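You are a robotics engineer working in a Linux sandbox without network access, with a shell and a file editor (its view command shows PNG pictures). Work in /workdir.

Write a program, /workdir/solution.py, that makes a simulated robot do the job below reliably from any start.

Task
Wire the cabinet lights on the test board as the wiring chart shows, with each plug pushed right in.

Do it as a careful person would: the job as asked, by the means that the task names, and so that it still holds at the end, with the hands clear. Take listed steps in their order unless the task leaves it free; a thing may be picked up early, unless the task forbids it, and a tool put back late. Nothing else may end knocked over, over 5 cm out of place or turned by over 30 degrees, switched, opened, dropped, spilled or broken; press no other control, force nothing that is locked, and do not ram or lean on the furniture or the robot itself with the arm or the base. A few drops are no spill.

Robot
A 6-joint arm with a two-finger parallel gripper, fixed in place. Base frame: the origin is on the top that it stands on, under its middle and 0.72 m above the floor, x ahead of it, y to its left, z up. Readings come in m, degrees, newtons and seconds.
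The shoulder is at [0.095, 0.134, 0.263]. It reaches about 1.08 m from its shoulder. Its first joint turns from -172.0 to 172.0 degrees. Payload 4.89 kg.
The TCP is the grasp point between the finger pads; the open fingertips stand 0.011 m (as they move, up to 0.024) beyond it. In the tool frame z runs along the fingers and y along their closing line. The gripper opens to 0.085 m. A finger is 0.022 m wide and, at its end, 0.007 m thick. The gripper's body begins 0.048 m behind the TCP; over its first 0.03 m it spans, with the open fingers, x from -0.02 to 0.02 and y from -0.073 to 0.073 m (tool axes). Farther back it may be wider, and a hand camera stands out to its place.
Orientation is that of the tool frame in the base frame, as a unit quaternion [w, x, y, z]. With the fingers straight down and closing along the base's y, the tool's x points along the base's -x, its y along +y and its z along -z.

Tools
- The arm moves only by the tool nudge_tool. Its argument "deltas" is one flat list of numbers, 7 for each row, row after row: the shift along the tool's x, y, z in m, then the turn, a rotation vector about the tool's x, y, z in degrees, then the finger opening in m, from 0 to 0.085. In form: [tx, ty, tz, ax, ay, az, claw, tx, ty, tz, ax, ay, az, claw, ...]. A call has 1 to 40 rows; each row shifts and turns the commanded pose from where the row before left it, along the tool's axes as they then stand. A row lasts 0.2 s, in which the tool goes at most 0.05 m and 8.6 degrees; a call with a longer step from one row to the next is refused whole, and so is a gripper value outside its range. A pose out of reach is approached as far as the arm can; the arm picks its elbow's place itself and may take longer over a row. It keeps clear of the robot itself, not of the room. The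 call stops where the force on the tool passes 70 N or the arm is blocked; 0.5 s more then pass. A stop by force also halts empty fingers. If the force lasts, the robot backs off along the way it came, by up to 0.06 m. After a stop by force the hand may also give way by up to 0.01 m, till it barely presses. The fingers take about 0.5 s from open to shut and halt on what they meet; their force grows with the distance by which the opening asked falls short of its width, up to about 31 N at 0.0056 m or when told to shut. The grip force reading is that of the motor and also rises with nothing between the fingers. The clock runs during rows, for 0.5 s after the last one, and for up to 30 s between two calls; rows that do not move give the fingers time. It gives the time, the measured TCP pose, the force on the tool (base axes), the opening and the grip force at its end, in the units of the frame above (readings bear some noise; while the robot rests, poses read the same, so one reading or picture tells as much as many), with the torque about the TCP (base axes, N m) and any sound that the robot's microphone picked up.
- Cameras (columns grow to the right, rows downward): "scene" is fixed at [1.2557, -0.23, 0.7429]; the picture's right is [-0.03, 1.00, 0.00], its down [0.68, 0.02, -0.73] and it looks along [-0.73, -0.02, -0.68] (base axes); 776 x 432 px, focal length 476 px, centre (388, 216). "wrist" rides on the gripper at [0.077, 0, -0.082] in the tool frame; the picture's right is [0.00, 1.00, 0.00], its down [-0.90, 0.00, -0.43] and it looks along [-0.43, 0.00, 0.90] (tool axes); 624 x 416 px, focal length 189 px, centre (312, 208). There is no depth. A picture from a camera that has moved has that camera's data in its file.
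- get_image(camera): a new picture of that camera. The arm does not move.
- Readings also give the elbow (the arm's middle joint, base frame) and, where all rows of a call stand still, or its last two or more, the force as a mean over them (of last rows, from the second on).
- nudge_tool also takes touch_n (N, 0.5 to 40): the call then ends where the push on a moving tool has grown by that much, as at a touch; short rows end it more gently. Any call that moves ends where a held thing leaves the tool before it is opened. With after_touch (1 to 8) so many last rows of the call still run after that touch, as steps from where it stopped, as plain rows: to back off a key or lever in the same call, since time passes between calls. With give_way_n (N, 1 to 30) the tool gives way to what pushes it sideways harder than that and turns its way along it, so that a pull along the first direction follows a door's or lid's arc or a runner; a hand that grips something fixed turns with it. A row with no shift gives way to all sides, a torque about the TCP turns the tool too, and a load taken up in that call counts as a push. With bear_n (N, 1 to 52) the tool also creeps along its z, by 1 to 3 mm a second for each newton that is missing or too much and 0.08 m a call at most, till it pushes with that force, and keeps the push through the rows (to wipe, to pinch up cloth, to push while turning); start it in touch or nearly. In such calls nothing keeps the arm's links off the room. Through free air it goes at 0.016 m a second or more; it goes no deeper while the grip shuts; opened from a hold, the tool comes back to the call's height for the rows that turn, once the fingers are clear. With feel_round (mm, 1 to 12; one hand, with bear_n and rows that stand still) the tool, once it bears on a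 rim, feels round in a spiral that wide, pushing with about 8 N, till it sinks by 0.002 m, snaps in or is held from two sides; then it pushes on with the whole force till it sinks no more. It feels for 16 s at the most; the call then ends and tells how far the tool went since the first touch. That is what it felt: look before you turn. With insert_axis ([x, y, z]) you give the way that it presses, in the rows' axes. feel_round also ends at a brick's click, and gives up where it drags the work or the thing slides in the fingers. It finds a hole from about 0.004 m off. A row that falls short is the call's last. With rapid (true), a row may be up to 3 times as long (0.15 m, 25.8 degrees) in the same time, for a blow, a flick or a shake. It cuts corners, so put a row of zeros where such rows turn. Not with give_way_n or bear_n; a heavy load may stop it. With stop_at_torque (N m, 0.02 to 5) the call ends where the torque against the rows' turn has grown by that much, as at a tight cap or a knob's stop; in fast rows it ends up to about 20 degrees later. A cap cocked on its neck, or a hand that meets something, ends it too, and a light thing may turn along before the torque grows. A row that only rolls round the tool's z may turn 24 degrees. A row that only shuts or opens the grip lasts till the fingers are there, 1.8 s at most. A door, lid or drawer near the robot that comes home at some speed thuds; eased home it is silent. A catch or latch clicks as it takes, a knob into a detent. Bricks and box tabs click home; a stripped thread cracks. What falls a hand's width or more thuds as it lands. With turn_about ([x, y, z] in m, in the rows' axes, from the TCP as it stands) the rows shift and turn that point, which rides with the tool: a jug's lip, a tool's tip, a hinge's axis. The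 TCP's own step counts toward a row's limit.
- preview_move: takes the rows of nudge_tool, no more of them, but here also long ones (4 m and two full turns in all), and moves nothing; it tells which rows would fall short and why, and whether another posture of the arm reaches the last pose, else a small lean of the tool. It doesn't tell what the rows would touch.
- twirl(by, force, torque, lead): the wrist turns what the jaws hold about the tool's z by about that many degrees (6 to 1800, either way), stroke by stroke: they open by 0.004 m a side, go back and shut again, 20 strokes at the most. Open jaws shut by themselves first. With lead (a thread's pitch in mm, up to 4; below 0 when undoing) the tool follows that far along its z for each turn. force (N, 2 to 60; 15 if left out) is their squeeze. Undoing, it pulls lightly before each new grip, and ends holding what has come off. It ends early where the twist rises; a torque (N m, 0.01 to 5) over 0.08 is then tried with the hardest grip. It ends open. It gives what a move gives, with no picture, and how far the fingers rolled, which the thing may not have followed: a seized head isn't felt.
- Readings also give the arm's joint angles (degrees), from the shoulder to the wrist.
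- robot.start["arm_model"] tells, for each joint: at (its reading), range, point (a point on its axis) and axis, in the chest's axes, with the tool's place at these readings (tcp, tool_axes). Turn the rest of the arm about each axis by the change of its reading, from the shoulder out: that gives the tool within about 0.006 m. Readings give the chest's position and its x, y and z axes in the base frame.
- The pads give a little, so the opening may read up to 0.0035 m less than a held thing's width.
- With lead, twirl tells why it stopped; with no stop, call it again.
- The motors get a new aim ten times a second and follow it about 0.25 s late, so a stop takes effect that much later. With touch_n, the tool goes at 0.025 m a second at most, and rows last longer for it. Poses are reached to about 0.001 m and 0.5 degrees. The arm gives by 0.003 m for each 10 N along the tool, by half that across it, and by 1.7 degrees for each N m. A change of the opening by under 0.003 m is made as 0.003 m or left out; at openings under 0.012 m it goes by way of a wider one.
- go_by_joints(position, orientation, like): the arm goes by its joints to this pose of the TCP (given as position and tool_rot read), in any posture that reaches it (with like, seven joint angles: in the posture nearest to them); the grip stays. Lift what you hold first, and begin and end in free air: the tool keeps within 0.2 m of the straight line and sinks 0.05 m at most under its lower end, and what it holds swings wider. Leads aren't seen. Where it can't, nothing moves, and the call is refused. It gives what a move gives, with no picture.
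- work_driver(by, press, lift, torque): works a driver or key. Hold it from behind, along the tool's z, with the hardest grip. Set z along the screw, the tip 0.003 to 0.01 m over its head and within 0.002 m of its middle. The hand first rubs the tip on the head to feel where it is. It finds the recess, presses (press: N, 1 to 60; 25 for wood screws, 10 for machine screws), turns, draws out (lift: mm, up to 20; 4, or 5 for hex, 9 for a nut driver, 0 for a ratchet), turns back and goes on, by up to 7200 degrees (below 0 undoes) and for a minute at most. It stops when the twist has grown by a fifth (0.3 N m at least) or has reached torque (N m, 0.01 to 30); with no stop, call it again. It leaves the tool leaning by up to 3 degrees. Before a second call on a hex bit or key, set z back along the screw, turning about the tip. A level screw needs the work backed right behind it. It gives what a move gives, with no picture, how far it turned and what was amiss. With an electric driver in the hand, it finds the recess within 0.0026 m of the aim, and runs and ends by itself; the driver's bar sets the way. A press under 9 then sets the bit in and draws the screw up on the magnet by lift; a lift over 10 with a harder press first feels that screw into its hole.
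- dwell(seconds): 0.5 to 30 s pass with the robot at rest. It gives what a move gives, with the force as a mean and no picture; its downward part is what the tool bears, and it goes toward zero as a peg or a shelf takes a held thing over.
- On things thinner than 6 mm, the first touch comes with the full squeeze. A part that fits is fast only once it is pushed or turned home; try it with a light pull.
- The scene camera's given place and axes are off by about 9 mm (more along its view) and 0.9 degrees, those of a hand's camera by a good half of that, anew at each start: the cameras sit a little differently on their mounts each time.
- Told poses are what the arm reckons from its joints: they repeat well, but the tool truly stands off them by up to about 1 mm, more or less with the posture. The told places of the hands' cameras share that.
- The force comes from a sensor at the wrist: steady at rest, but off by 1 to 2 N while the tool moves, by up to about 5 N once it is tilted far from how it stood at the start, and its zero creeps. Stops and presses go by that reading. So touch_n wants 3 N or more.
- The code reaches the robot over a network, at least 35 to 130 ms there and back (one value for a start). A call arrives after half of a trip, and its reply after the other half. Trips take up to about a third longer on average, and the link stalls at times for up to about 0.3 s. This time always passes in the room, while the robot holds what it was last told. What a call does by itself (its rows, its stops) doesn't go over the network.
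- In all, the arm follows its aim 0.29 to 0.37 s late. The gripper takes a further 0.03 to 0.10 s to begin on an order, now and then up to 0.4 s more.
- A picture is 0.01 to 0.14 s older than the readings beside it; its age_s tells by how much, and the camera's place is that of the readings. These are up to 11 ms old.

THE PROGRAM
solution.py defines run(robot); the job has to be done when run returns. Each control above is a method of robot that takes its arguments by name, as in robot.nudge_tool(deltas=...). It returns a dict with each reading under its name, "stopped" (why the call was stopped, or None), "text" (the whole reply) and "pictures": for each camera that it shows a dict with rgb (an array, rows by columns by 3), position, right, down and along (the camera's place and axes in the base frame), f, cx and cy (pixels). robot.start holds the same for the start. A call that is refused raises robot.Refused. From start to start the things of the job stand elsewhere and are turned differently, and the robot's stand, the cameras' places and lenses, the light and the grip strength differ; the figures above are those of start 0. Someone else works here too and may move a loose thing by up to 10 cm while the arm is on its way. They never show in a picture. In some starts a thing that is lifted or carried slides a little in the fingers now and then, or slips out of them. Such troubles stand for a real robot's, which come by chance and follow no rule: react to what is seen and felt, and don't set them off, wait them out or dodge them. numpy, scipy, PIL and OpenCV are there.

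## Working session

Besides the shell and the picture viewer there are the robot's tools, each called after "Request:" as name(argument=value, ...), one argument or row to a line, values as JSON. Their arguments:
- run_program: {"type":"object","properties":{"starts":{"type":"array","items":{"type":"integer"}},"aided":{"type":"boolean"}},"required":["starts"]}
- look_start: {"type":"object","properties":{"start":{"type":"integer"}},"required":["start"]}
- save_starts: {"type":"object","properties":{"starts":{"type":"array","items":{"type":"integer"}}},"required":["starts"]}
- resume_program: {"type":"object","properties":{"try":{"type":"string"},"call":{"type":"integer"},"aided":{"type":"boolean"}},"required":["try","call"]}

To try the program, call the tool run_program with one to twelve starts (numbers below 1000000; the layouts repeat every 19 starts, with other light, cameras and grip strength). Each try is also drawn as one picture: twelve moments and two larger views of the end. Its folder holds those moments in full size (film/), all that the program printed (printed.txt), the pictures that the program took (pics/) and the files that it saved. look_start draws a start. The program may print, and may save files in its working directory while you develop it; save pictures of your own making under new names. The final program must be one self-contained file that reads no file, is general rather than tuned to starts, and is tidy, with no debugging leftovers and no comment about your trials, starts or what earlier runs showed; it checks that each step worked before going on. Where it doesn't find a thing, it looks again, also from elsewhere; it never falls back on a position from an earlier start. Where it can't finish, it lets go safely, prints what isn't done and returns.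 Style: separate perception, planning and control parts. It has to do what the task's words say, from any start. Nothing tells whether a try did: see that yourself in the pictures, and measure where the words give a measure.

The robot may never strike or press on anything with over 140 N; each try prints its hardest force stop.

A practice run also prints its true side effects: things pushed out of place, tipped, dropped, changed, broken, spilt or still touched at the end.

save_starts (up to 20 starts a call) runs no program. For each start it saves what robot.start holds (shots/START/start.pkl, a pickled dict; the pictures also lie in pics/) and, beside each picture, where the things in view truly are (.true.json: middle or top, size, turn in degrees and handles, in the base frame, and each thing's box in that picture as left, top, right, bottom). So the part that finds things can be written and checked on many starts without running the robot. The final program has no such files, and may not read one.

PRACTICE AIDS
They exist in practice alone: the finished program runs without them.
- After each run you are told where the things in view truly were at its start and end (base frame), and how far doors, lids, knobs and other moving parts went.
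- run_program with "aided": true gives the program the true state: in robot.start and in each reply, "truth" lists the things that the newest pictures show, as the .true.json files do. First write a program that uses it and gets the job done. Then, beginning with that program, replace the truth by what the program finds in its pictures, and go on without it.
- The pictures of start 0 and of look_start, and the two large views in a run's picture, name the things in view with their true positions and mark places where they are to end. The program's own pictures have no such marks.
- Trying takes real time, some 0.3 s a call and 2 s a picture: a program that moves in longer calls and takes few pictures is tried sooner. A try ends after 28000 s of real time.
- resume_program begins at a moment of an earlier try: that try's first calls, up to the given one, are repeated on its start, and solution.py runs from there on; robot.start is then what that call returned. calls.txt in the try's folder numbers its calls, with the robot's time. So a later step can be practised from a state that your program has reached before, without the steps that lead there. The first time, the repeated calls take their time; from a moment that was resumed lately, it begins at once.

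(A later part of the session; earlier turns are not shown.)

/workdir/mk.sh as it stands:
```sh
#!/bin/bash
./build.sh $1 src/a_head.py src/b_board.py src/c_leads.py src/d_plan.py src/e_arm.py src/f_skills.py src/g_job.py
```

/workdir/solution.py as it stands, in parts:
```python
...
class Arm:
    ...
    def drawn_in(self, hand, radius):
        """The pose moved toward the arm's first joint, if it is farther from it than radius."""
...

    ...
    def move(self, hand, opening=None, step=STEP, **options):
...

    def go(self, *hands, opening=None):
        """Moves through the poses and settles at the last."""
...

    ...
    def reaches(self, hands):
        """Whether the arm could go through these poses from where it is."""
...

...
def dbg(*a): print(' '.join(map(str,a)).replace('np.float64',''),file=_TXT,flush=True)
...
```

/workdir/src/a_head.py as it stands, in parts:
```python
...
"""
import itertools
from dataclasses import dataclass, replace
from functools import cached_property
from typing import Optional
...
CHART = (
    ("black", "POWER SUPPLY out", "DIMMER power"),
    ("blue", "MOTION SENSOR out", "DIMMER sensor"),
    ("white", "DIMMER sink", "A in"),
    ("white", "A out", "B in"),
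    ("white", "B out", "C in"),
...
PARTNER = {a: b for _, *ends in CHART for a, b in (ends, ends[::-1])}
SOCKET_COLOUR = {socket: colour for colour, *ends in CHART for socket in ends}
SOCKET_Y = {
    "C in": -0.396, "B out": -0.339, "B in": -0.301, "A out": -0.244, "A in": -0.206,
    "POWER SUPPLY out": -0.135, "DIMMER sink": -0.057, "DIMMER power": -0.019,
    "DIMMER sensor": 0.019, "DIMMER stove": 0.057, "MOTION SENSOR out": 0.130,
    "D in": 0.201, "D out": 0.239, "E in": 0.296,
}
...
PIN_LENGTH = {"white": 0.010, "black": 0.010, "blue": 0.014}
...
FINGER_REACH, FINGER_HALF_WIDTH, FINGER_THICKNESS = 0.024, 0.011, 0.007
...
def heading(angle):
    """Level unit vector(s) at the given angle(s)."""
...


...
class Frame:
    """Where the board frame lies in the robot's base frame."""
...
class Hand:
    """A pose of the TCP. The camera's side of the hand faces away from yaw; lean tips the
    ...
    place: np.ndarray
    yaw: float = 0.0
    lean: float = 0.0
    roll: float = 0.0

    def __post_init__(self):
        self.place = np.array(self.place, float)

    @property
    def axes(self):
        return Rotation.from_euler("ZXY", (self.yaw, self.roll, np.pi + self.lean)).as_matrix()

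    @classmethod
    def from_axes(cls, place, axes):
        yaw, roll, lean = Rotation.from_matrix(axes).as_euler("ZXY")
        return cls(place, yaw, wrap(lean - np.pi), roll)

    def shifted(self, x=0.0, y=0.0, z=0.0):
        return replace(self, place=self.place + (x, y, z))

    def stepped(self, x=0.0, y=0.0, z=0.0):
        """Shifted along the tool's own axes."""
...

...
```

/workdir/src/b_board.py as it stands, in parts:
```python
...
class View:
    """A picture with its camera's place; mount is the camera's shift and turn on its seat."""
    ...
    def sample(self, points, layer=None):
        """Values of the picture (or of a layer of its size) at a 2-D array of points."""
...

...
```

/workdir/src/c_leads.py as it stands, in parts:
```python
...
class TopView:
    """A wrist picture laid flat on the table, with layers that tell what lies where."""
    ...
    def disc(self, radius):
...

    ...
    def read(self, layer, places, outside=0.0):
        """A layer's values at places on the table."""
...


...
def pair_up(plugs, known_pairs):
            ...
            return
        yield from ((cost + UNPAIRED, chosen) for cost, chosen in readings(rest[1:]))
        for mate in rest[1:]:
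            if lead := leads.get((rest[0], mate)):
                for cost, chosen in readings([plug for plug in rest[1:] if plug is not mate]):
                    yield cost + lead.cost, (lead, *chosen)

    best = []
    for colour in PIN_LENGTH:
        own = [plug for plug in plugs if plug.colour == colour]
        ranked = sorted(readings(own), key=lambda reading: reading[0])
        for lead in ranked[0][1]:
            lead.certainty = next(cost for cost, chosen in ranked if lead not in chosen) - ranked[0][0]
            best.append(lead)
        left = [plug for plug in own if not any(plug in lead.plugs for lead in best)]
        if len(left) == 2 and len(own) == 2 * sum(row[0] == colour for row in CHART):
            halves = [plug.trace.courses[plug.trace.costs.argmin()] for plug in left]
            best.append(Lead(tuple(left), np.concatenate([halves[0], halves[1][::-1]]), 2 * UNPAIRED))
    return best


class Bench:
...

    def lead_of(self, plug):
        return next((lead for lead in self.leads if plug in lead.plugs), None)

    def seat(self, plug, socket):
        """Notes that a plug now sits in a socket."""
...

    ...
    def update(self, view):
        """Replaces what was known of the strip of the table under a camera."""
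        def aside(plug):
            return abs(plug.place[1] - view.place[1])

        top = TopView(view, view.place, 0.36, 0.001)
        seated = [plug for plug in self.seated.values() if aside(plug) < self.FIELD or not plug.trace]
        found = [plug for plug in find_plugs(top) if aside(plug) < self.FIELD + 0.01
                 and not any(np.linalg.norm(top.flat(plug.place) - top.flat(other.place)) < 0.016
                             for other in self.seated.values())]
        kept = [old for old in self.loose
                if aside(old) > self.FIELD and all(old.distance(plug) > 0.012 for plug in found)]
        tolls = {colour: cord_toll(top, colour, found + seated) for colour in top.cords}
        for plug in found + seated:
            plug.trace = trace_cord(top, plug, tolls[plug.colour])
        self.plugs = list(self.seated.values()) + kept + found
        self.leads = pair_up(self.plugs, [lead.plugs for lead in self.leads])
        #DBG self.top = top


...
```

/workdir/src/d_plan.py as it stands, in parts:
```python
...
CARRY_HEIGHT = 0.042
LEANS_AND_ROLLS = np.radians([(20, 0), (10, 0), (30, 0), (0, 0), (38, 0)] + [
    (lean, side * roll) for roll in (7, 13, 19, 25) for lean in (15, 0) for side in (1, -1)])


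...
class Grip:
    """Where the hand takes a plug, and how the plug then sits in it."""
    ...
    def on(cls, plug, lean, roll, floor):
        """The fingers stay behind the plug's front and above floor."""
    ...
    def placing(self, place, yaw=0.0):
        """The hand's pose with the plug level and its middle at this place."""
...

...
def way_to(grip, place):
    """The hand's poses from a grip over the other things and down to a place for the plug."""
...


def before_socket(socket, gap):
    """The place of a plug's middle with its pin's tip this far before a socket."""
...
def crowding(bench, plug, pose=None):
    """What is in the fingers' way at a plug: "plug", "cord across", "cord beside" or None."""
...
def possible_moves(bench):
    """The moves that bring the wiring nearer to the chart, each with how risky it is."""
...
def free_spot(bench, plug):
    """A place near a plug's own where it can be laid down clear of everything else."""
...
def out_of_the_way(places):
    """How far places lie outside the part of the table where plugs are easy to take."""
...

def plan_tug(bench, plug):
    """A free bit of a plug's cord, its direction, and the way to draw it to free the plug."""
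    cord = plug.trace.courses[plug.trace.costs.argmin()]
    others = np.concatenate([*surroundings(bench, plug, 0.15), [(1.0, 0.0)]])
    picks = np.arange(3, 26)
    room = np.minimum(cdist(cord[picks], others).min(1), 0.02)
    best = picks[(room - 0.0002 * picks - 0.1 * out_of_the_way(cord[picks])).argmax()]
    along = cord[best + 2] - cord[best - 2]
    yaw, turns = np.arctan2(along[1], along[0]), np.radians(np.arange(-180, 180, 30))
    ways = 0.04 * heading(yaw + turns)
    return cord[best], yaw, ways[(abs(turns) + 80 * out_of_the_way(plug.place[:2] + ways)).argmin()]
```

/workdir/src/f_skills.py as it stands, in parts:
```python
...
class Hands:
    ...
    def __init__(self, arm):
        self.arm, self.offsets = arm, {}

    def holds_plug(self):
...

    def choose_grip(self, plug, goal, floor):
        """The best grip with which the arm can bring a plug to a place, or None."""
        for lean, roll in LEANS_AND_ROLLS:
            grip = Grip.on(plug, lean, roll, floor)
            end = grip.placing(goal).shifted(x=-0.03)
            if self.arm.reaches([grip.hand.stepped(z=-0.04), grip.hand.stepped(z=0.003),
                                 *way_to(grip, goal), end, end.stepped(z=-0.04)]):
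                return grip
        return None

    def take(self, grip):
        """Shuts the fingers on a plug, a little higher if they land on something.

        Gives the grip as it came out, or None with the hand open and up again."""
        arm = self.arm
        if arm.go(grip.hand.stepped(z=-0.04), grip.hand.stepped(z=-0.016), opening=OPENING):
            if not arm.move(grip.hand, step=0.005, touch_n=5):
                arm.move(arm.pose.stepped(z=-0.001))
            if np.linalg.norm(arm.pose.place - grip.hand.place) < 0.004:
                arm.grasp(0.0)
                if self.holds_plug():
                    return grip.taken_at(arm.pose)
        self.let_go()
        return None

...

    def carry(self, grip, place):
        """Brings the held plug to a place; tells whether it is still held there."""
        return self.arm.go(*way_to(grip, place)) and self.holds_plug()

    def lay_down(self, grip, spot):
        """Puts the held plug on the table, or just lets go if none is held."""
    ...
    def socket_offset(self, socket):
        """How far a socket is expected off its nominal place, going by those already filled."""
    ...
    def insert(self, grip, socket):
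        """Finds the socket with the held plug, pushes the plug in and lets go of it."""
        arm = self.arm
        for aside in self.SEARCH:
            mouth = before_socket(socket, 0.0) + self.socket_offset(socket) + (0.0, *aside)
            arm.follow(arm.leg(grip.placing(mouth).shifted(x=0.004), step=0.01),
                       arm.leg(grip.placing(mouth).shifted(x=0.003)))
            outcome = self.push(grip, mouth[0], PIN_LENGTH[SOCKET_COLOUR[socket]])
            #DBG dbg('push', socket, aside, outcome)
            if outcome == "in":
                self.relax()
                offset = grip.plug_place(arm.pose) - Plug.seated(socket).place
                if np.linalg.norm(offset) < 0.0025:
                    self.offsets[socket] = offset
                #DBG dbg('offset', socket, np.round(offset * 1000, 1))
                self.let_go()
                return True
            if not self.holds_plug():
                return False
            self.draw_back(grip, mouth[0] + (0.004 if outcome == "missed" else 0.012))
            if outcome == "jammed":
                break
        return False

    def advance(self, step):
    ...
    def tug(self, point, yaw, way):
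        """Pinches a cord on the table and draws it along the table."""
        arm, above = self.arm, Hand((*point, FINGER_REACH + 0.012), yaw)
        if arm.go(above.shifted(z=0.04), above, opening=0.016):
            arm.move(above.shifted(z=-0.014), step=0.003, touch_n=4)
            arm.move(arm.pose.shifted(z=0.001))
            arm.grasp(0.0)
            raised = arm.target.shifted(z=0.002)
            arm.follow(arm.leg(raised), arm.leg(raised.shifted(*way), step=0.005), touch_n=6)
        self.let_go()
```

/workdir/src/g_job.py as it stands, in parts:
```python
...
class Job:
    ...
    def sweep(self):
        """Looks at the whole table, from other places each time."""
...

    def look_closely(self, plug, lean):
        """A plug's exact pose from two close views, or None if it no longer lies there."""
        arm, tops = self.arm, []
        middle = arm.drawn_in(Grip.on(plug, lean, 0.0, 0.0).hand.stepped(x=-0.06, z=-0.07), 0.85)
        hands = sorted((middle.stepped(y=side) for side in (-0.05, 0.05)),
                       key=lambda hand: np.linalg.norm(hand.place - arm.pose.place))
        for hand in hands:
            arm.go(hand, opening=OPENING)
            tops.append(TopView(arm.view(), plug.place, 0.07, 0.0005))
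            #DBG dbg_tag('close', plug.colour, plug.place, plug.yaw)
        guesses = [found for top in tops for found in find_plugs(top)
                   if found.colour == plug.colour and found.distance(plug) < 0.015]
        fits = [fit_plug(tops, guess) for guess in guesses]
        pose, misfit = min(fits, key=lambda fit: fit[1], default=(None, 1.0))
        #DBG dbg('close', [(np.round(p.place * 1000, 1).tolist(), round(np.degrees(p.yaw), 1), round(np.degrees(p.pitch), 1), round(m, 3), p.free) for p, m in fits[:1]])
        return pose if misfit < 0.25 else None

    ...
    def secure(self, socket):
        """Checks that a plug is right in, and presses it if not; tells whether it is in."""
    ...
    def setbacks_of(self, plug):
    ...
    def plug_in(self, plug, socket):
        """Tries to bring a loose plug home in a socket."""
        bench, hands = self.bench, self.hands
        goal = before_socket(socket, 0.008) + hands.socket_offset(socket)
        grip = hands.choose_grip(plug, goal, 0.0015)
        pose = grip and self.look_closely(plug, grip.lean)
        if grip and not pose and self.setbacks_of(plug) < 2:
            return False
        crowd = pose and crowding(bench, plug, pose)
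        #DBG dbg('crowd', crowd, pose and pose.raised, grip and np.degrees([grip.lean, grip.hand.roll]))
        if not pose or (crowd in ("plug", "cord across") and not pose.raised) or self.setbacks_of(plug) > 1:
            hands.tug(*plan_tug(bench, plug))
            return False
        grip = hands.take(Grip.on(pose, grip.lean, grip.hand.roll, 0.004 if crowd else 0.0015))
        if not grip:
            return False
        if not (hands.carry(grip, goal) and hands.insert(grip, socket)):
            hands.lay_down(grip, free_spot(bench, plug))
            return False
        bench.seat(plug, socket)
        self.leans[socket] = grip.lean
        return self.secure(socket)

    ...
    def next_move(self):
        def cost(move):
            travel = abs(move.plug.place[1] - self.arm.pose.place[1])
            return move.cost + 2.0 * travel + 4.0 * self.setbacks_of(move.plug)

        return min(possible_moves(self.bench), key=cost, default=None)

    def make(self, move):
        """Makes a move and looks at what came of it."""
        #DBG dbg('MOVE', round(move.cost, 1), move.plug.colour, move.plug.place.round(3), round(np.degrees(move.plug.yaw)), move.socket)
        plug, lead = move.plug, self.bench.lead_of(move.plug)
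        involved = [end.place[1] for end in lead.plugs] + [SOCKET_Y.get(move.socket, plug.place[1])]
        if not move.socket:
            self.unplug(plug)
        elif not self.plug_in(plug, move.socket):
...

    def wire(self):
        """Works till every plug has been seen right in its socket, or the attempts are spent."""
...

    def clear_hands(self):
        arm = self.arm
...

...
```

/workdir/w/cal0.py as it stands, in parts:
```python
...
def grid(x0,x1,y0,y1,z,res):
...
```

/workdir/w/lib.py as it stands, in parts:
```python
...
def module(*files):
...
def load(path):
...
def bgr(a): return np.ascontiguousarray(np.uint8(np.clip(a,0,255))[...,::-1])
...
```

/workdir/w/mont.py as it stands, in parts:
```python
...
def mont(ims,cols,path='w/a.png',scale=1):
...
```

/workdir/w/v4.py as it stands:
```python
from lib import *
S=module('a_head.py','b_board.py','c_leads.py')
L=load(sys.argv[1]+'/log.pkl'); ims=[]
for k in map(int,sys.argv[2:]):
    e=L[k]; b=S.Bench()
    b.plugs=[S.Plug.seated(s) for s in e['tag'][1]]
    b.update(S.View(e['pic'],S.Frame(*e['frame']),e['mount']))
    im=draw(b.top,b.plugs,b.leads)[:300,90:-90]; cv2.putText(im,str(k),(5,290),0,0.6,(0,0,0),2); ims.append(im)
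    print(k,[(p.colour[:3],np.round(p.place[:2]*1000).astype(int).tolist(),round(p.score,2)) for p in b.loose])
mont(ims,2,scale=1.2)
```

```bash
cd /workdir/w; cat lib.py; python3 v4.py ../runs/014_start48 11 12 13 15
```

```text
import pickle,numpy as np,sys,cv2,glob,json
sys.path.insert(0,'/workdir'); sys.path.insert(0,'/workdir/w')
from mont import mont
np.set_printoptions(precision=3,suppress=True,linewidth=200)
import types
def module(*files):
    m=types.ModuleType('S'); sys.modules['S']=m
    src=''.join(open('/workdir/src/'+f).read() for f in files).replace('#DBG ','')
    open('/workdir/w/_cat.py','w').write(src)
    exec(compile(src,'/workdir/w/_cat.py','exec'),m.__dict__); return m
def load(path):
    L=pickle.load(open(path,'rb'))
    for e in L:
        if isinstance(e['pic']['rgb'],bytes): e['pic']['rgb']=cv2.imdecode(np.frombuffer(e['pic']['rgb'],np.uint8),1)
    return L
def bgr(a): return np.ascontiguousarray(np.uint8(np.clip(a,0,255))[...,::-1])
def surveys():
    for d in sorted(glob.glob('runs/009_*')+glob.glob('runs/010_*')+['runs/008_start19','runs/008_start26'],key=lambda d:d[-2:]):
        try: L=load(d+'/log.pkl')
        except Exception: continue
        if len(L)>=7: yield d[-2:],L

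COL=[(0,0,255),(255,0,255),(0,160,255),(255,128,0),(0,120,0),(128,0,128),(0,255,255),(255,255,0)]
def draw(top,plugs,leads):
    im=bgr(top.view.sample(top.grid))
    px=lambda q:tuple(int(round(v)) for v in ((q-top.grid[0,0,:2])/top.step)[::-1])
    for k,l in enumerate(leads):
        cv2.polylines(im,[np.array([px(q) for q in l.cord])],False,COL[k%8],1)
        cv2.putText(im,'%.0f/%.0f'%(l.cost,l.certainty),px(l.cord[len(l.cord)//2]+(0.012,-0.02)),0,0.4,COL[k%8],1)
    for p in plugs:
        cv2.line(im,px(top.flat(p.place)),px(top.flat(p.tail)),(0,0,255),1); cv2.circle(im,px(top.flat(p.place)),2,(0,200,0) if p.socket else (0,200,255),-1)
    return im
11 [('whi', [80, -134], np.float32(1.69)), ('bla', [124, -52], np.float32(1.69)), ('whi', [64, 196], np.float32(1.67)), ('blu', [100, 122], np.float32(1.65)), ('whi', [55, 256], np.float32(1.6))]
12 [('whi', [54, 253], np.float32(1.7)), ('blu', [100, 121], np.float32(1.7)), ('whi', [110, 316], np.float32(1.67)), ('whi', [64, 194], np.float32(1.65)), ('whi', [135, 363], np.float32(1.58))]
13 [('whi', [64, 196], np.float32(1.7)), ('whi', [80, -135], np.float32(1.7)), ('bla', [124, -52], np.float32(1.68)), ('blu', [100, 121], np.float32(1.66)), ('whi', [55, 255], np.float32(1.52))]
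15 [('whi', [53, -184], np.float32(1.69)), ('whi', [127, -282], np.float32(1.65)), ('whi', [110, -404], np.float32(1.64)), ('whi', [108, -343], np.float32(1.59)), ('whi', [149, -225], np.float32(1.43)), ('bla', [143, -235], np.float32(1.33))]
```

View /workdir/w/a.png

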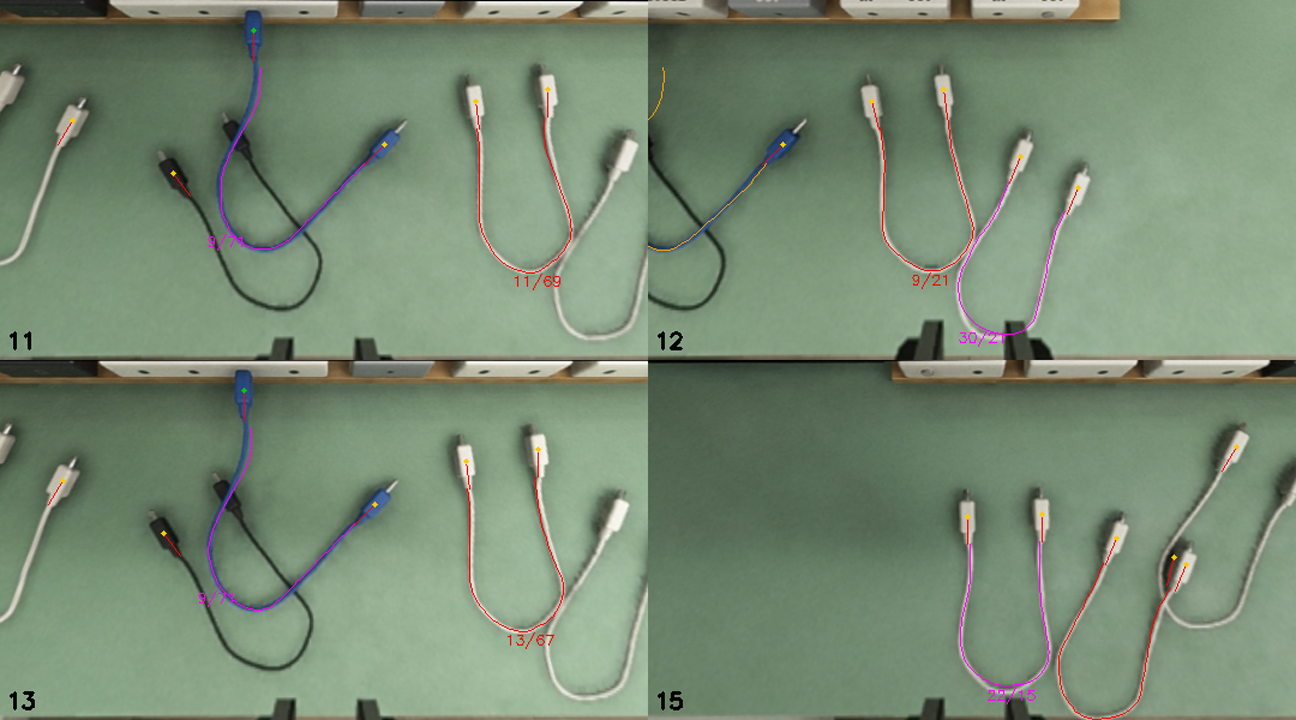

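```bash
cd /workdir/w; cat > t12.py <<'E'
from lib import *
S=module('a_head.py','b_board.py','c_leads.py')
L=load(sys.argv[1]+'/log.pkl'); ims=[]
for k,x,y,colour in [(11,0.098,-0.01,'black'),(13,0.098,-0.01,'black'),(15,0.143,-0.235,'black')]:
    e=L[k]; v=S.View(e['pic'],S.Frame(*e['frame']),e['mount'])
    top=S.TopView(v,v.place,0.36,0.001)
    i,j=np.round((np.array([x,y])-top.grid[0,0,:2])/0.001).astype(int)
    sl=(slice(i-35,i+35),slice(j-35,j+35))
    layer=top.bodies[colour]
    crossing = np.maximum.reduce([other for other in top.bodies.values() if other is not layer])
    crossing = cv2.dilate(crossing - cv2.morphologyEx(crossing, cv2.MORPH_OPEN, top.disc(0.004)), top.disc(0.002))
    bridged = np.minimum(cv2.morphologyEx(layer, cv2.MORPH_CLOSE, top.disc(0.004)), crossing)
    core = cv2.erode(np.maximum(layer, bridged), top.disc(0.004)) * top.table
    g=lambda a:cv2.cvtColor(np.uint8(255*np.clip(a[sl],0,1)),cv2.COLOR_GRAY2BGR)
    ims+=[bgr(v.sample(top.grid))[sl],g(layer),g(top.grey),g(crossing),g(np.maximum(layer,bridged)),g(core)]
mont([cv2.resize(i,None,fx=3,fy=3,interpolation=cv2.INTER_NEAREST) for i in ims],6,scale=1.0)
E
python3 t12.py ../runs/014_start48
```

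```text
(no output)
```

View /workdir/w/a.png

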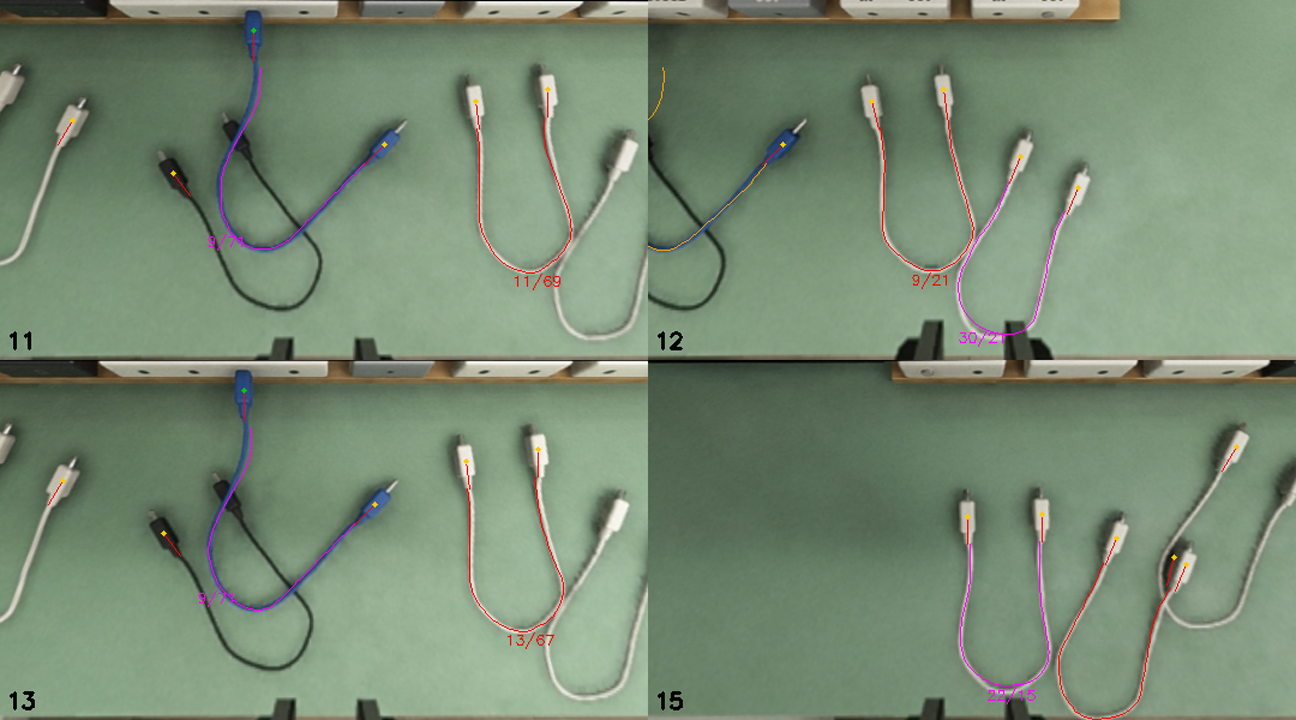

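```bash
cd /workdir/w; cat mont.py; ls -la a.png ../w/*.png; python3 t12.py ../runs/014_start48; ls -la a.png
```

```text
import cv2, numpy as np, pickle, sys
def mont(ims,cols,path='w/a.png',scale=1):
    h=max(i.shape[0] for i in ims); w=max(i.shape[1] for i in ims)
    rows=-(-len(ims)//cols)
    out=np.zeros((rows*h,cols*w,3),np.uint8)
    for k,i in enumerate(ims):
        out[(k//cols)*h:(k//cols)*h+i.shape[0],(k%cols)*w:(k%cols)*w+i.shape[1]]=i
    if scale!=1: out=cv2.resize(out,None,fx=scale,fy=scale,interpolation=cv2.INTER_CUBIC if scale>1 else cv2.INTER_AREA)
    cv2.imwrite(path,out)
-rw-r--r-- 1 agent agent 1075150 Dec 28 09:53 ../w/a.png
-rw-r--r-- 1 agent agent 3259865 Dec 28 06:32 ../w/m0.png
-rw-r--r-- 1 agent agent 3417317 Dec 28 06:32 ../w/m1.png
-rw-r--r-- 1 agent agent 3367813 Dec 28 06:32 ../w/m2.png
-rw-r--r-- 1 agent agent 1075150 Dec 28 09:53 a.png
-rw-r--r-- 1 agent agent 1075150 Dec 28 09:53 a.png
```

```bash
cd /workdir; sed -i "s#path='w/a.png'#path='/workdir/w/a.png'#" w/mont.py; python3 w/t12.py runs/014_start48; ls -la w/a.png
```

```text
-rw-r--r-- 1 agent agent 228614 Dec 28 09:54 w/a.png
```

View /workdir/w/a.png

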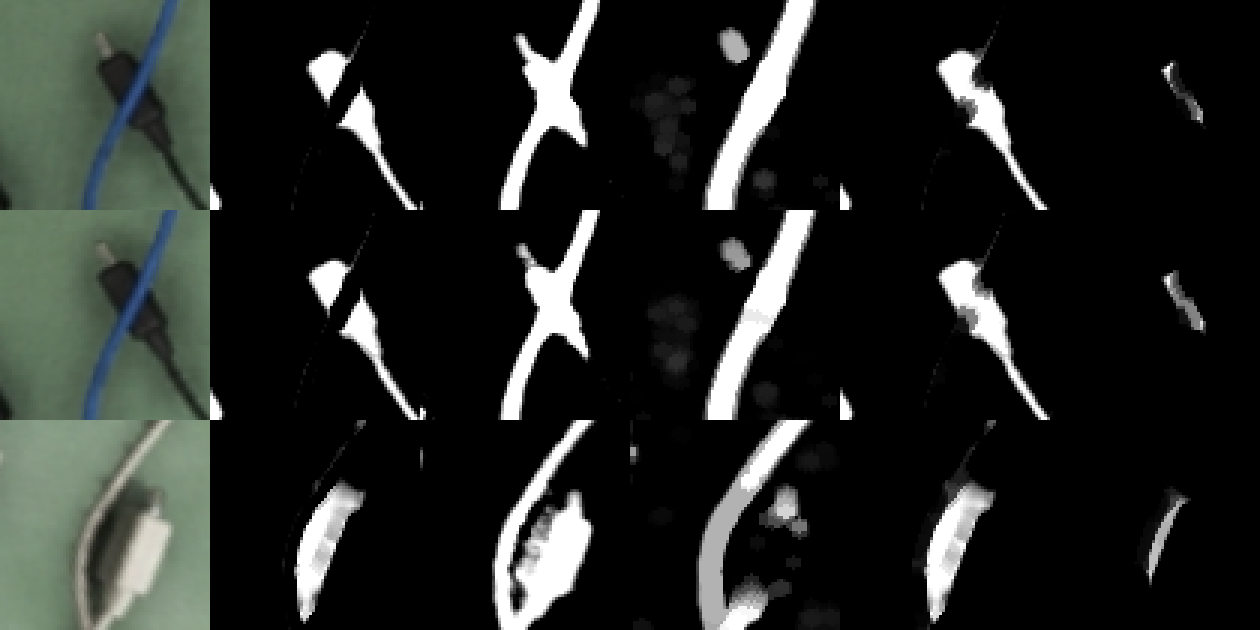

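```bash
cd /workdir; sed -i 's/cv2.morphologyEx(layer, cv2.MORPH_CLOSE, top.disc(0.004)), crossing)/cv2.morphologyEx(layer, cv2.MORPH_CLOSE, top.disc(0.009)), crossing)/' src/c_leads.py; python3 w/v4.py runs/014_start48 11 12 13 15; cat w/t6.py; python3 w/sum.py runs/014_start45 | cut -c1-220 | head -30
```

```text
11 [('whi', [80, -134], np.float32(1.69)), ('bla', [124, -52], np.float32(1.69)), ('whi', [64, 196], np.float32(1.67)), ('blu', [100, 122], np.float32(1.65)), ('bla', [92, 0], np.float32(1.62)), ('whi', [55, 256], np.float32(1.61))]
12 [('whi', [54, 253], np.float32(1.7)), ('blu', [100, 121], np.float32(1.7)), ('whi', [110, 316], np.float32(1.67)), ('whi', [64, 194], np.float32(1.65)), ('whi', [135, 363], np.float32(1.58))]
13 [('whi', [64, 196], np.float32(1.7)), ('whi', [80, -135], np.float32(1.7)), ('bla', [124, -52], np.float32(1.68)), ('blu', [100, 121], np.float32(1.66)), ('bla', [94, 1], np.float32(1.62)), ('whi', [55, 255], np.float32(1.52))]
15 [('whi', [53, -184], np.float32(1.69)), ('whi', [127, -282], np.float32(1.65)), ('whi', [110, -404], np.float32(1.64)), ('whi', [108, -343], np.float32(1.59)), ('whi', [149, -225], np.float32(1.43)), ('bla', [143, -235], np.float32(1.33))]
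from lib import *
import time
S=module('a_head.py','b_board.py','c_leads.py')
ims=[]
for n,L in surveys():
    B=S.Bench(); t=time.time(); tops=[]
    for e in L[4:7]:
        B.update(S.View(e['pic'],S.Frame(*e['frame']),e['mount'])); tops.append(B.top)
    if n in sys.argv[1:]: ims+=[draw(top,B.plugs,B.leads) for top in tops]
    print(n,len(B.plugs),[(p.colour,p.place.round(3).tolist(),round(p.score,2)) for p in B.plugs if p.score<1.25],'maxY %.3f'%max(p.place[1] for p in B.plugs),' '.join('%s%.0f/%.0f(%.0f)'%(l.plugs[0].colour[2],l.cost,l.certainty,1000*l.plugs[0].distance(l.plugs[1])) for l in B.leads),round(time.time()-t,2))
if ims: mont(ims,3,scale=0.9)
== runs/014_start45
 spot 0.709163 0.2499999999999688 0.60499 spot 0.67181176 0.24870488054050555 0.58 board Frame(x=(0.23947150073841894), y=( B6 B12
0.0 white [ 0.141 -0.354 0.006] -15 B out | fit z6.0 p-0.0 m0.109 free7.0,-0.2 | [20. 0.] | in [-0.2 -0. 0.3] g-0.16
-6.0 white [ 0.114 -0.422 0.006] 52 C in | fit z6.0 p-0.0 m0.095 free6.7,0.1 | [20. 0.] | in [ 0.5 -0.1 0.4] g0.05
0.0 white [ 0.062 -0.234 0.006] -8 B in | fit z6.0 p-0.0 m0.108 free6.8,-0.3 | [20. 0.] | in [0.4 0. 0.2] g0.24
-6.0 white [ 0.066 -0.176 0.006] -15 A out | fit z6.0 p0.0 m0.106 free6.4,0.6 | [20. 0.] | in [-0.1 -0. 0.3] g0.35
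0.0 black [ 0.09 -0.095 0.006] -15 POWER SUPPLY out | fit z6.0 p-0.0 m0.143 free3.9,-0.9 | [20. 0.] | in [-0.2 -0.2 0.7] g-0.2
-6.0 black [ 0.104 -0.037 0.006] -45 DIMMER power | fit z6.0 p-0.0 m0.116 free4.3,-1.3 | [20. 0.] | in [ 0.9 -0.3 0.5] g-0.49
0.0 blue [0.102 0.074 0.006] 30 DIMMER sensor | fit z6.0 p0.0 m0.113 free6.6,1.0 | [20. 0.] | in [ 0.2 -0. 0.5] g0.06
-6.0 blue [0.057 0.119 0.006] -30 MOTION SENSOR out | fit z6.0 p-0.0 m0.105 free6.6,0.3 | [20. 0.] | in [-0.3 -0.3 0.5] g-0.48
0.0 white [0.088 0.172 0.006] -30 DIMMER stove | fit z6.0 p-0.0 m0.124 free6.9,0.1 | [20. 0.] | in [ 0.4 -0.1 0.6] g0.04
-6.0 white [0.104 0.226 0.006] -60 D in | fit z6.0 p-0.0 m0.119 free7.3,-0.1 | [20. 0.] | in [ 0.2 -0.2 0.6] g0.15
0.0 white [0.057 0.306 0.006] -15 D out | fit z6.0 p-0.0 m0.189 free7.4,0.6 | [20. 0.] | in [ 0.3 -0.2 0.5] g-0.1
-6.0 white [0.072 0.361 0.006] -38 E in | fit z6.0 p-0.0 m0.263 free6.9,-0.3
-6.0 white [0.07 0.361 0.006] -38 E in | fit z6.0 p0.0 m0.276 free6.9,0.3
-6.0 white [0.072 0.361 0.006] -38 E in | fit z6.0 p-0.0 m0.26 free6.5,-0.7 | None None [15. 7.]
4.6 white [ 0.139 -0.137 0.006] -15 DIMMER sink | fit z6.0 p0.0 m0.093 free6.2,1.0 | cord beside False [20. 0.] | jammed STOP
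3.6 white [ 0.151 -0.142 0.006] -8 DIMMER sink | fit z6.0 p-0.0 m0.116 free6.7,-0.4 | [20. 0.] | in [ 0.2 -0.1 0.3] g0.09
3.0 white [ 0.127 -0.246 0.006] 67 A in | fit z6.0 p0.0 m0.086 free7.0,1.8 | cord across False [20. 0.] STOP
3.0 white [ 0.139 -0.214 0.006] 83 A in | fit z9.9 p-3.6 m0.081 free9.9,-3.6 | cord across True [20. 0.] | in [ 0.5 -0. 1.4] g0.14
-6.0 white [0.072 0.361 0.006] -38 E in | fit z6.0 p-0.0 m0.262 free7.0,-0.3 | None None [15. 7.]
-6.0 white [0.072 0.36 0.006] -38 E in | fit z6.0 p-0.0 m0.265 free6.7,-0.5 | None None [15. 7.]
-6.0 white [0.072 0.36 0.006] -38 E in | fit z6.0 p-0.0 m0.267 free7.0,-0.1 | None None [15. 7.]
-6.0 white [0.072 0.361 0.006] -38 E in | fit z6.0 p-0.0 m0.264 free7.5,0.0 | None None [15. 7.]
-6.0 white [0.07 0.362 0.006] -38 E in | fit z6.0 p-0.0 m0.262 free6.2,-0.7 | None None [15. 7.]
-6.0 white [0.072 0.36 0.006] -38 E in | fit z6.0 p-0.0 m0.257 free6.4,-0.4 | None None [15. 7.]
-6.0 white [0.072 0.36 0.006] -38 E in | fit z6.0 p-0.0 m0.269 free6.8,-0.5 | None None [15. 7.]
-6.0 white [0.07 0.362 0.006] -38 E in | fit z6.0 p0.0 m0.267 free6.6,1.0 | None None [15. 7.]
-6.0 white [0.072 0.36 0.006] -38 E in | fit z6.0 p-0.0 m0.264 free6.6,-0.5 | None None [15. 7.]
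-6.0 white [0.072 0.361 0.006] -38 E in | fit z6.0 p-0.0 m0.264 free6.6,-0.1 | None None [15. 7.]
```

```bash
cd /workdir; python3 w/t6.py | cut -c1-230
```

```text
19 14 [] maxY 0.342 i38/42(62) i12/68(61) i17/51(61) i8/72(62) i20/51(62) a6/74(59) u4/76(59) 4.83
20 14 [] maxY 0.368 i17/63(61) i22/58(60) i21/59(61) i36/44(55) i10/70(59) a11/69(60) u13/67(61) 4.18
22 14 [] maxY 0.357 i6/74(57) i31/49(61) i24/56(33) i7/73(61) i7/73(57) a3/77(60) u3/77(60) 4.99
23 14 [] maxY 0.342 i7/44(61) i37/43(61) i17/63(60) i11/69(61) i16/64(61) a12/68(61) u5/75(58) 4.41
24 14 [] maxY 0.343 i5/75(56) i10/70(62) i22/8(60) i22/8(59) i10/70(62) a9/71(63) u6/74(61) 5.35
25 14 [] maxY 0.350 i10/70(61) i26/54(59) i9/71(60) i11/50(62) i28/50(61) a4/76(59) u2/78(60) 5.67
26 14 [] maxY 0.364 i11/69(61) i8/72(61) i14/66(59) i7/73(61) i16/64(62) a8/72(60) u7/73(61) 3.91
27 14 [] maxY 0.325 i37/43(61) i30/50(63) i12/47(61) i29/51(59) i10/47(62) a14/66(60) u5/75(60) 4.23
28 14 [] maxY 0.330 i7/73(61) i6/74(56) i9/71(58) i10/70(61) i10/70(61) a9/71(59) u12/68(62) 5.0
29 15 [] maxY 0.363 i4/49(60) i23/49(55) i20/5(61) i16/64(61) i30/2(61) a12/68(60) u3/77(61) 5.32
31 14 [] maxY 0.270 i10/70(60) i14/66(61) i10/70(61) i14/66(61) i24/56(61) a17/63(60) u6/74(59) 5.3
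32 14 [] maxY 0.399 i28/52(57) i8/72(63) i12/68(61) i29/51(60) i9/71(61) a3/77(62) u3/77(61) 4.77
33 14 [] maxY 0.361 i15/65(61) i8/72(56) i14/66(61) i12/68(59) i7/73(62) a21/59(60) u3/77(61) 4.45
35 14 [] maxY 0.338 i8/72(61) i31/49(57) i11/69(59) i21/59(72) i9/71(62) a12/68(60) u2/78(61) 4.68
37 14 [] maxY 0.369 i9/71(61) i13/67(55) i10/70(59) i10/70(67) i18/62(61) a7/73(61) u2/78(61) 4.52
40 14 [] maxY 0.337 i7/73(61) i13/67(56) i26/54(59) i10/70(61) i8/72(62) a3/77(59) u7/73(59) 4.41
```

```bash
cd /workdir; python3 w/t6.py 29 24 >/dev/null
```

```text
(no output)
```

View /workdir/w/a.png

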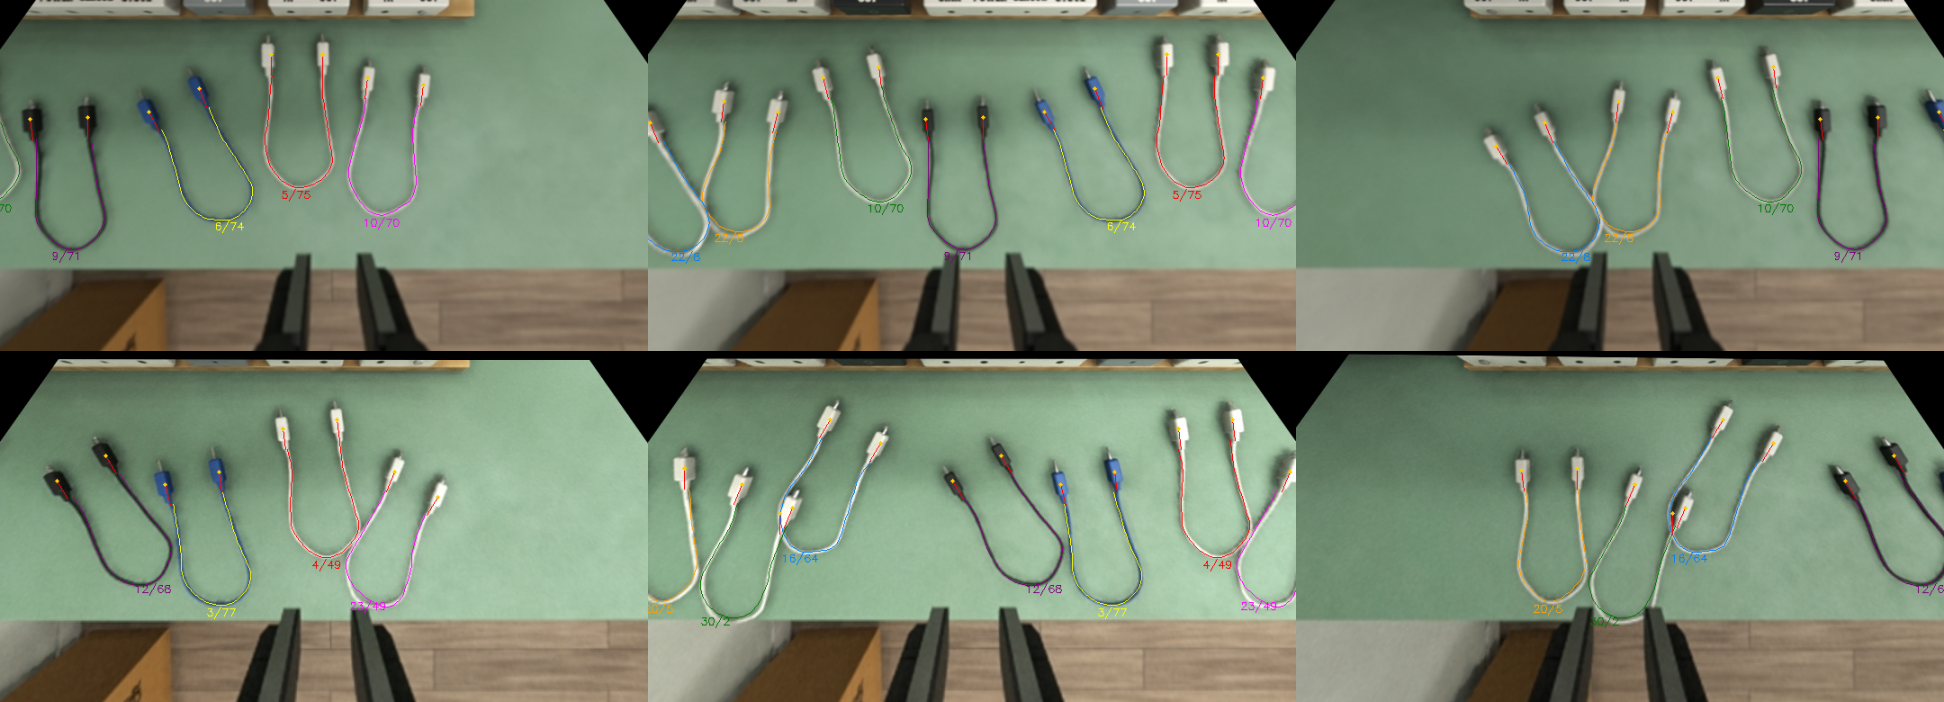

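```bash
cd /workdir; python3 - <<'E'
import re
def sub(path, old, new):
    s=open(path).read()
    assert s.count(old)==1,(path,old,s.count(old))
    open(path,'w').write(s.replace(old,new))

sub('src/a_head.py','SOCKET_COLOUR = {socket: colour for colour, *ends in CHART for socket in ends}\n',
 'SOCKET_COLOUR = {socket: colour for colour, *ends in CHART for socket in ends}\nLEAD_COUNT = Counter(colour for colour, _, _ in CHART)\n')
sub('src/a_head.py','import itertools\n','import itertools\nfrom collections import Counter\n')

sub('src/c_leads.py','''    for colour in PIN_LENGTH:
        own = [plug''','''    for colour, count in LEAD_COUNT.items():
        own = [plug''')
sub('src/c_leads.py','len(own) == 2 * sum(row[0] == colour for row in CHART):','len(own) == 2 * count:')
sub('src/c_leads.py','''        #DBG self.top = top
''','''        missing = LEAD_COUNT - Counter(lead.plugs[0].colour for lead in self.leads)
        self.plugs = [plug for plug in self.plugs if plug.socket or self.lead_of(plug) or plug.colour in missing]
        #DBG self.top = top
''')
sub('src/c_leads.py','''    def lead_of(self, plug):
''','''    @property
    def unpaired(self):
        return [plug for plug in self.plugs if not self.lead_of(plug)]

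    def lead_of(self, plug):
''')

sub('src/d_plan.py','''LEANS_AND_ROLLS = np.radians([(20, 0), (10, 0), (30, 0), (0, 0), (38, 0)] + [
    (lean, side * roll) for roll in (7, 13, 19, 25) for lean in (15, 0) for side in (1, -1)])
''','''USUAL_LEAN, FIRM_LEAN = np.radians([20, 8])


def leans_and_rolls(best_lean):
    """The ways to tip the hand, from the best one to those that only serve to reach."""
    ways = [(lean, 0) for lean in (0, 8, 20, 30, 38)]
    ways += [(lean, side * roll) for roll in (7, 13, 19, 25) for lean in (15, 0) for side in (1, -1)]
    return sorted(np.radians(ways), key=lambda way: abs(way[0] - best_lean) + 10 * abs(way[1]))
''')
sub('src/d_plan.py','    for colour in PIN_LENGTH:\n        leads','    for colour in LEAD_COUNT:\n        leads')
sub('src/d_plan.py','''def plan_tug(bench, plug):
    """A free bit of a plug's cord, its direction, and the way to draw it to free the plug."""
''','''def pinch_on(point, yaw, lean, roll):
    """The hand's pose with its shut fingertips on the table at a point."""
    return Hand((*point, FINGER_HALF_WIDTH * np.sin(lean)), yaw, lean, roll).stepped(z=-FINGER_REACH)


def plan_tug(bench, plug):
    """A free bit of a plug's cord, its direction, and the way to draw it to free the plug."""
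''')
s=open('src/d_plan.py').read()
s+='''

def plan_haul(plug):
    """Like plan_tug, to draw the unseen far end of a plug's cord out to where it shows."""
    cord = plug.trace.courses[plug.trace.costs.argmin()]
    along = cord[-5] - cord[-9]
    yaw, turns = np.arctan2(along[1], along[0]), np.radians(np.arange(-90, 91, 30))
    ways = -0.05 * heading(yaw + turns)
    return cord[-7], yaw, ways[(abs(turns) + 80 * out_of_the_way(cord[-7] + ways)).argmin()]

'''
open('src/d_plan.py','w').write(s)

sub('src/f_skills.py','self.arm, self.offsets = arm, {}','self.arm, self.offsets, self.tight = arm, {}, set()')
sub('src/f_skills.py','''    def choose_grip(self, plug, goal, floor):
        """The best grip with which the arm can bring a plug to a place, or None."""
        for lean, roll in LEANS_AND_ROLLS:
            grip = Grip.on(plug, lean, roll, floor)
            end = grip.placing(goal).shifted(x=-0.03)
            if self.arm.reaches([grip.hand.stepped(z=-0.04), grip.hand.stepped(z=0.003),
                                 *way_to(grip, goal), end, end.stepped(z=-0.04)]):
''','''    def approach(self, socket):
        """Where a plug is brought to before it is pushed into a socket."""
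        return before_socket(socket, 0.008) + self.socket_offset(socket)

    def choose_grip(self, plug, socket, crowded):
        """The best grip with which the arm can bring a plug to a socket, or None.

        Among cords the fingers stay above them, and then hold firmly only if nearly upright."""
        goal = self.approach(socket)
        for lean, roll in leans_and_rolls(FIRM_LEAN if crowded or socket in self.tight else USUAL_LEAN):
            grip = Grip.on(plug, lean, roll, 0.004 if crowded else 0.0015)
            end = grip.placing(goal).shifted(x=-0.03)
            if self.arm.reaches([grip.hand.stepped(z=-0.04), grip.hand.stepped(z=0.003),
                                 *way_to(grip, goal), end, end.stepped(z=-0.04)]):
''')
sub('src/f_skills.py','''    def carry(self, grip, place):
        """Brings the held plug to a place; tells whether it is still held there."""
        return self.arm.go(*way_to(grip, place)) and self.holds_plug()
''','''    def carry(self, grip, socket):
        """Brings the held plug before a socket; tells whether it is still held there."""
        return self.arm.go(*way_to(grip, self.approach(socket))) and self.holds_plug()
''')
sub('src/f_skills.py','''            if outcome == "jammed":
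                break
''','''            if outcome == "jammed":
                self.tight.add(socket)
                break
''')
sub('src/f_skills.py','''        arm, above = self.arm, Hand((*point, FINGER_REACH + 0.012), yaw)
        if arm.go(above.shifted(z=0.04), above, opening=0.016):
            arm.move(above.shifted(z=-0.014), step=0.003, touch_n=4)
''','''        arm = self.arm
        pinches = (pinch_on(point, yaw, lean, roll) for lean, roll in leans_and_rolls(0.0))
        pinch = next((hand for hand in pinches
                      if arm.reaches([hand.shifted(z=0.05), hand.shifted(z=-0.003), hand.shifted(*way)])), None)
        #DBG dbg('tug', pinch, way)
        if not pinch:
            return
        if arm.go(pinch.shifted(z=0.05), pinch.shifted(z=0.012), opening=0.016):
            arm.move(pinch.shifted(z=-0.002), step=0.003, touch_n=4)
''')

sub('src/g_job.py','''    def look_closely(self, plug, lean):
        """A plug's exact pose from two close views, or None if it no longer lies there."""
        arm, tops = self.arm, []
        middle = arm.drawn_in(Grip.on(plug, lean, 0.0, 0.0).hand.stepped(x=-0.06, z=-0.07), 0.85)
''','''    def look_closely(self, plug):
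        """A plug's exact pose from two close views, or None if it no longer lies there."""
        arm, tops, other = self.arm, [], 0.015 * (self.setbacks_of(plug) % 3)
        middle = Grip.on(plug, USUAL_LEAN, 0.0, 0.0).hand.stepped(x=other - 0.06, z=-0.07 - other)
        middle = arm.drawn_in(middle, 0.85)
''')
sub('src/g_job.py','return pose if misfit < 0.25 else None','return pose if misfit < 0.3 else None')
s=open('src/g_job.py').read()
a=s.index('        bench, hands = self.bench, self.hands\n        goal ='); b=s.index('        bench.seat(plug, socket)')
s=s[:a]+'''        bench, hands, tries = self.bench, self.hands, self.setbacks_of(plug)
        pose = self.look_closely(plug)
        if not pose and tries < 2:
            return False
        crowd = pose and crowding(bench, plug, pose)
        grip = pose and hands.choose_grip(pose, socket, bool(crowd))
        #DBG dbg('crowd', crowd, pose and pose.raised, grip and np.degrees([grip.lean, grip.hand.roll]))
        if not grip or tries % 3 == 2 or (crowd in ("plug", "cord across") and not pose.raised and tries < 2):
            hands.tug(*plan_tug(bench, plug))
            return False
        grip = hands.take(grip)
        if not grip:
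            return False
        if not (hands.carry(grip, socket) and hands.insert(grip, socket)):
            hands.lay_down(grip, free_spot(bench, plug))
            return False
'''+s[b:]
a=s.index('        return min(possible_moves(self.bench)'); b=s.index('    def make(self')
s=s[:a]+'''        moves = [move for move in possible_moves(self.bench) if self.setbacks_of(move.plug) < 7]
        return min(moves, key=cost, default=None)

'''+s[b:]
a=s.index('    def wire(self)'); b=s.index('    def clear_hands')
s=s[:a]+'''    def take_stock(self):
        """Looks again where the plugs seen are more or fewer than the chart needs."""
        bench = self.bench
        if len(bench.plugs) > len(SOCKET_Y):
            for plug in bench.unpaired:
                if plug.socket:
                    self.secure(plug.socket)
        if len(bench.plugs) != len(SOCKET_Y):
            self.sweep()

    def all_secure(self):
        sockets = sorted(SOCKET_Y, key=SOCKET_Y.get, reverse=bool(self.arm.pose.place[1] > 0))
        return all(map(self.secure, sockets))

    def wire(self):
        """Works till every plug has been seen right in its socket, or the attempts are spent."""
        bench, idle = self.bench, 0
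        for _ in range(60):
            self.take_stock()
            if move := self.next_move():
                self.make(move)
                idle = 0
            elif len(bench.seated) == len(SOCKET_Y):
                if self.all_secure():
                    return
            elif (idle := idle + 1) > 5:
                return
            else:
                if idle > 1 and bench.unpaired:
                    self.hands.tug(*plan_haul(bench.unpaired[idle % len(bench.unpaired)]))
                self.sweep()

'''+s[b:]
open('src/g_job.py','w').write(s)
E
./mk.sh dbg && grep -n "LEANS_AND_ROLLS" solution.py; python3 w/t6.py | cut -c1-60
```

```text
19 14 [] maxY 0.342 a6/74(59) u4/76(59) i38/42(62) i12/68(61
20 14 [] maxY 0.368 a11/69(60) u13/67(61) i17/63(61) i22/58(
22 14 [] maxY 0.357 a3/77(60) u3/77(60) i6/74(57) i31/49(61)
23 14 [] maxY 0.342 a12/68(61) u5/75(58) i7/44(61) i37/43(61
24 14 [] maxY 0.343 a9/71(63) u6/74(61) i5/75(56) i10/70(62)
25 14 [] maxY 0.350 a4/76(59) u2/78(60) i10/70(61) i26/54(59
26 14 [] maxY 0.364 a8/72(60) u7/73(61) i11/69(61) i8/72(61)
27 14 [] maxY 0.325 a14/66(60) u5/75(60) i37/43(61) i30/50(6
28 14 [] maxY 0.330 a9/71(59) u12/68(62) i7/73(61) i6/74(56)
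29 14 [] maxY 0.363 a12/68(60) u3/77(61) i4/49(60) i23/49(55
31 14 [] maxY 0.270 a17/63(60) u6/74(59) i10/70(60) i14/66(6
32 14 [] maxY 0.399 a3/77(62) u3/77(61) i28/52(57) i8/72(63)
33 14 [] maxY 0.361 a21/59(60) u3/77(61) i15/65(61) i8/72(56
35 14 [] maxY 0.338 a12/68(60) u2/78(61) i8/72(61) i31/49(57
37 14 [] maxY 0.369 a7/73(61) u2/78(61) i9/71(61) i13/67(55)
40 14 [] maxY 0.337 a3/77(59) u7/73(59) i7/73(61) i13/67(56)
```

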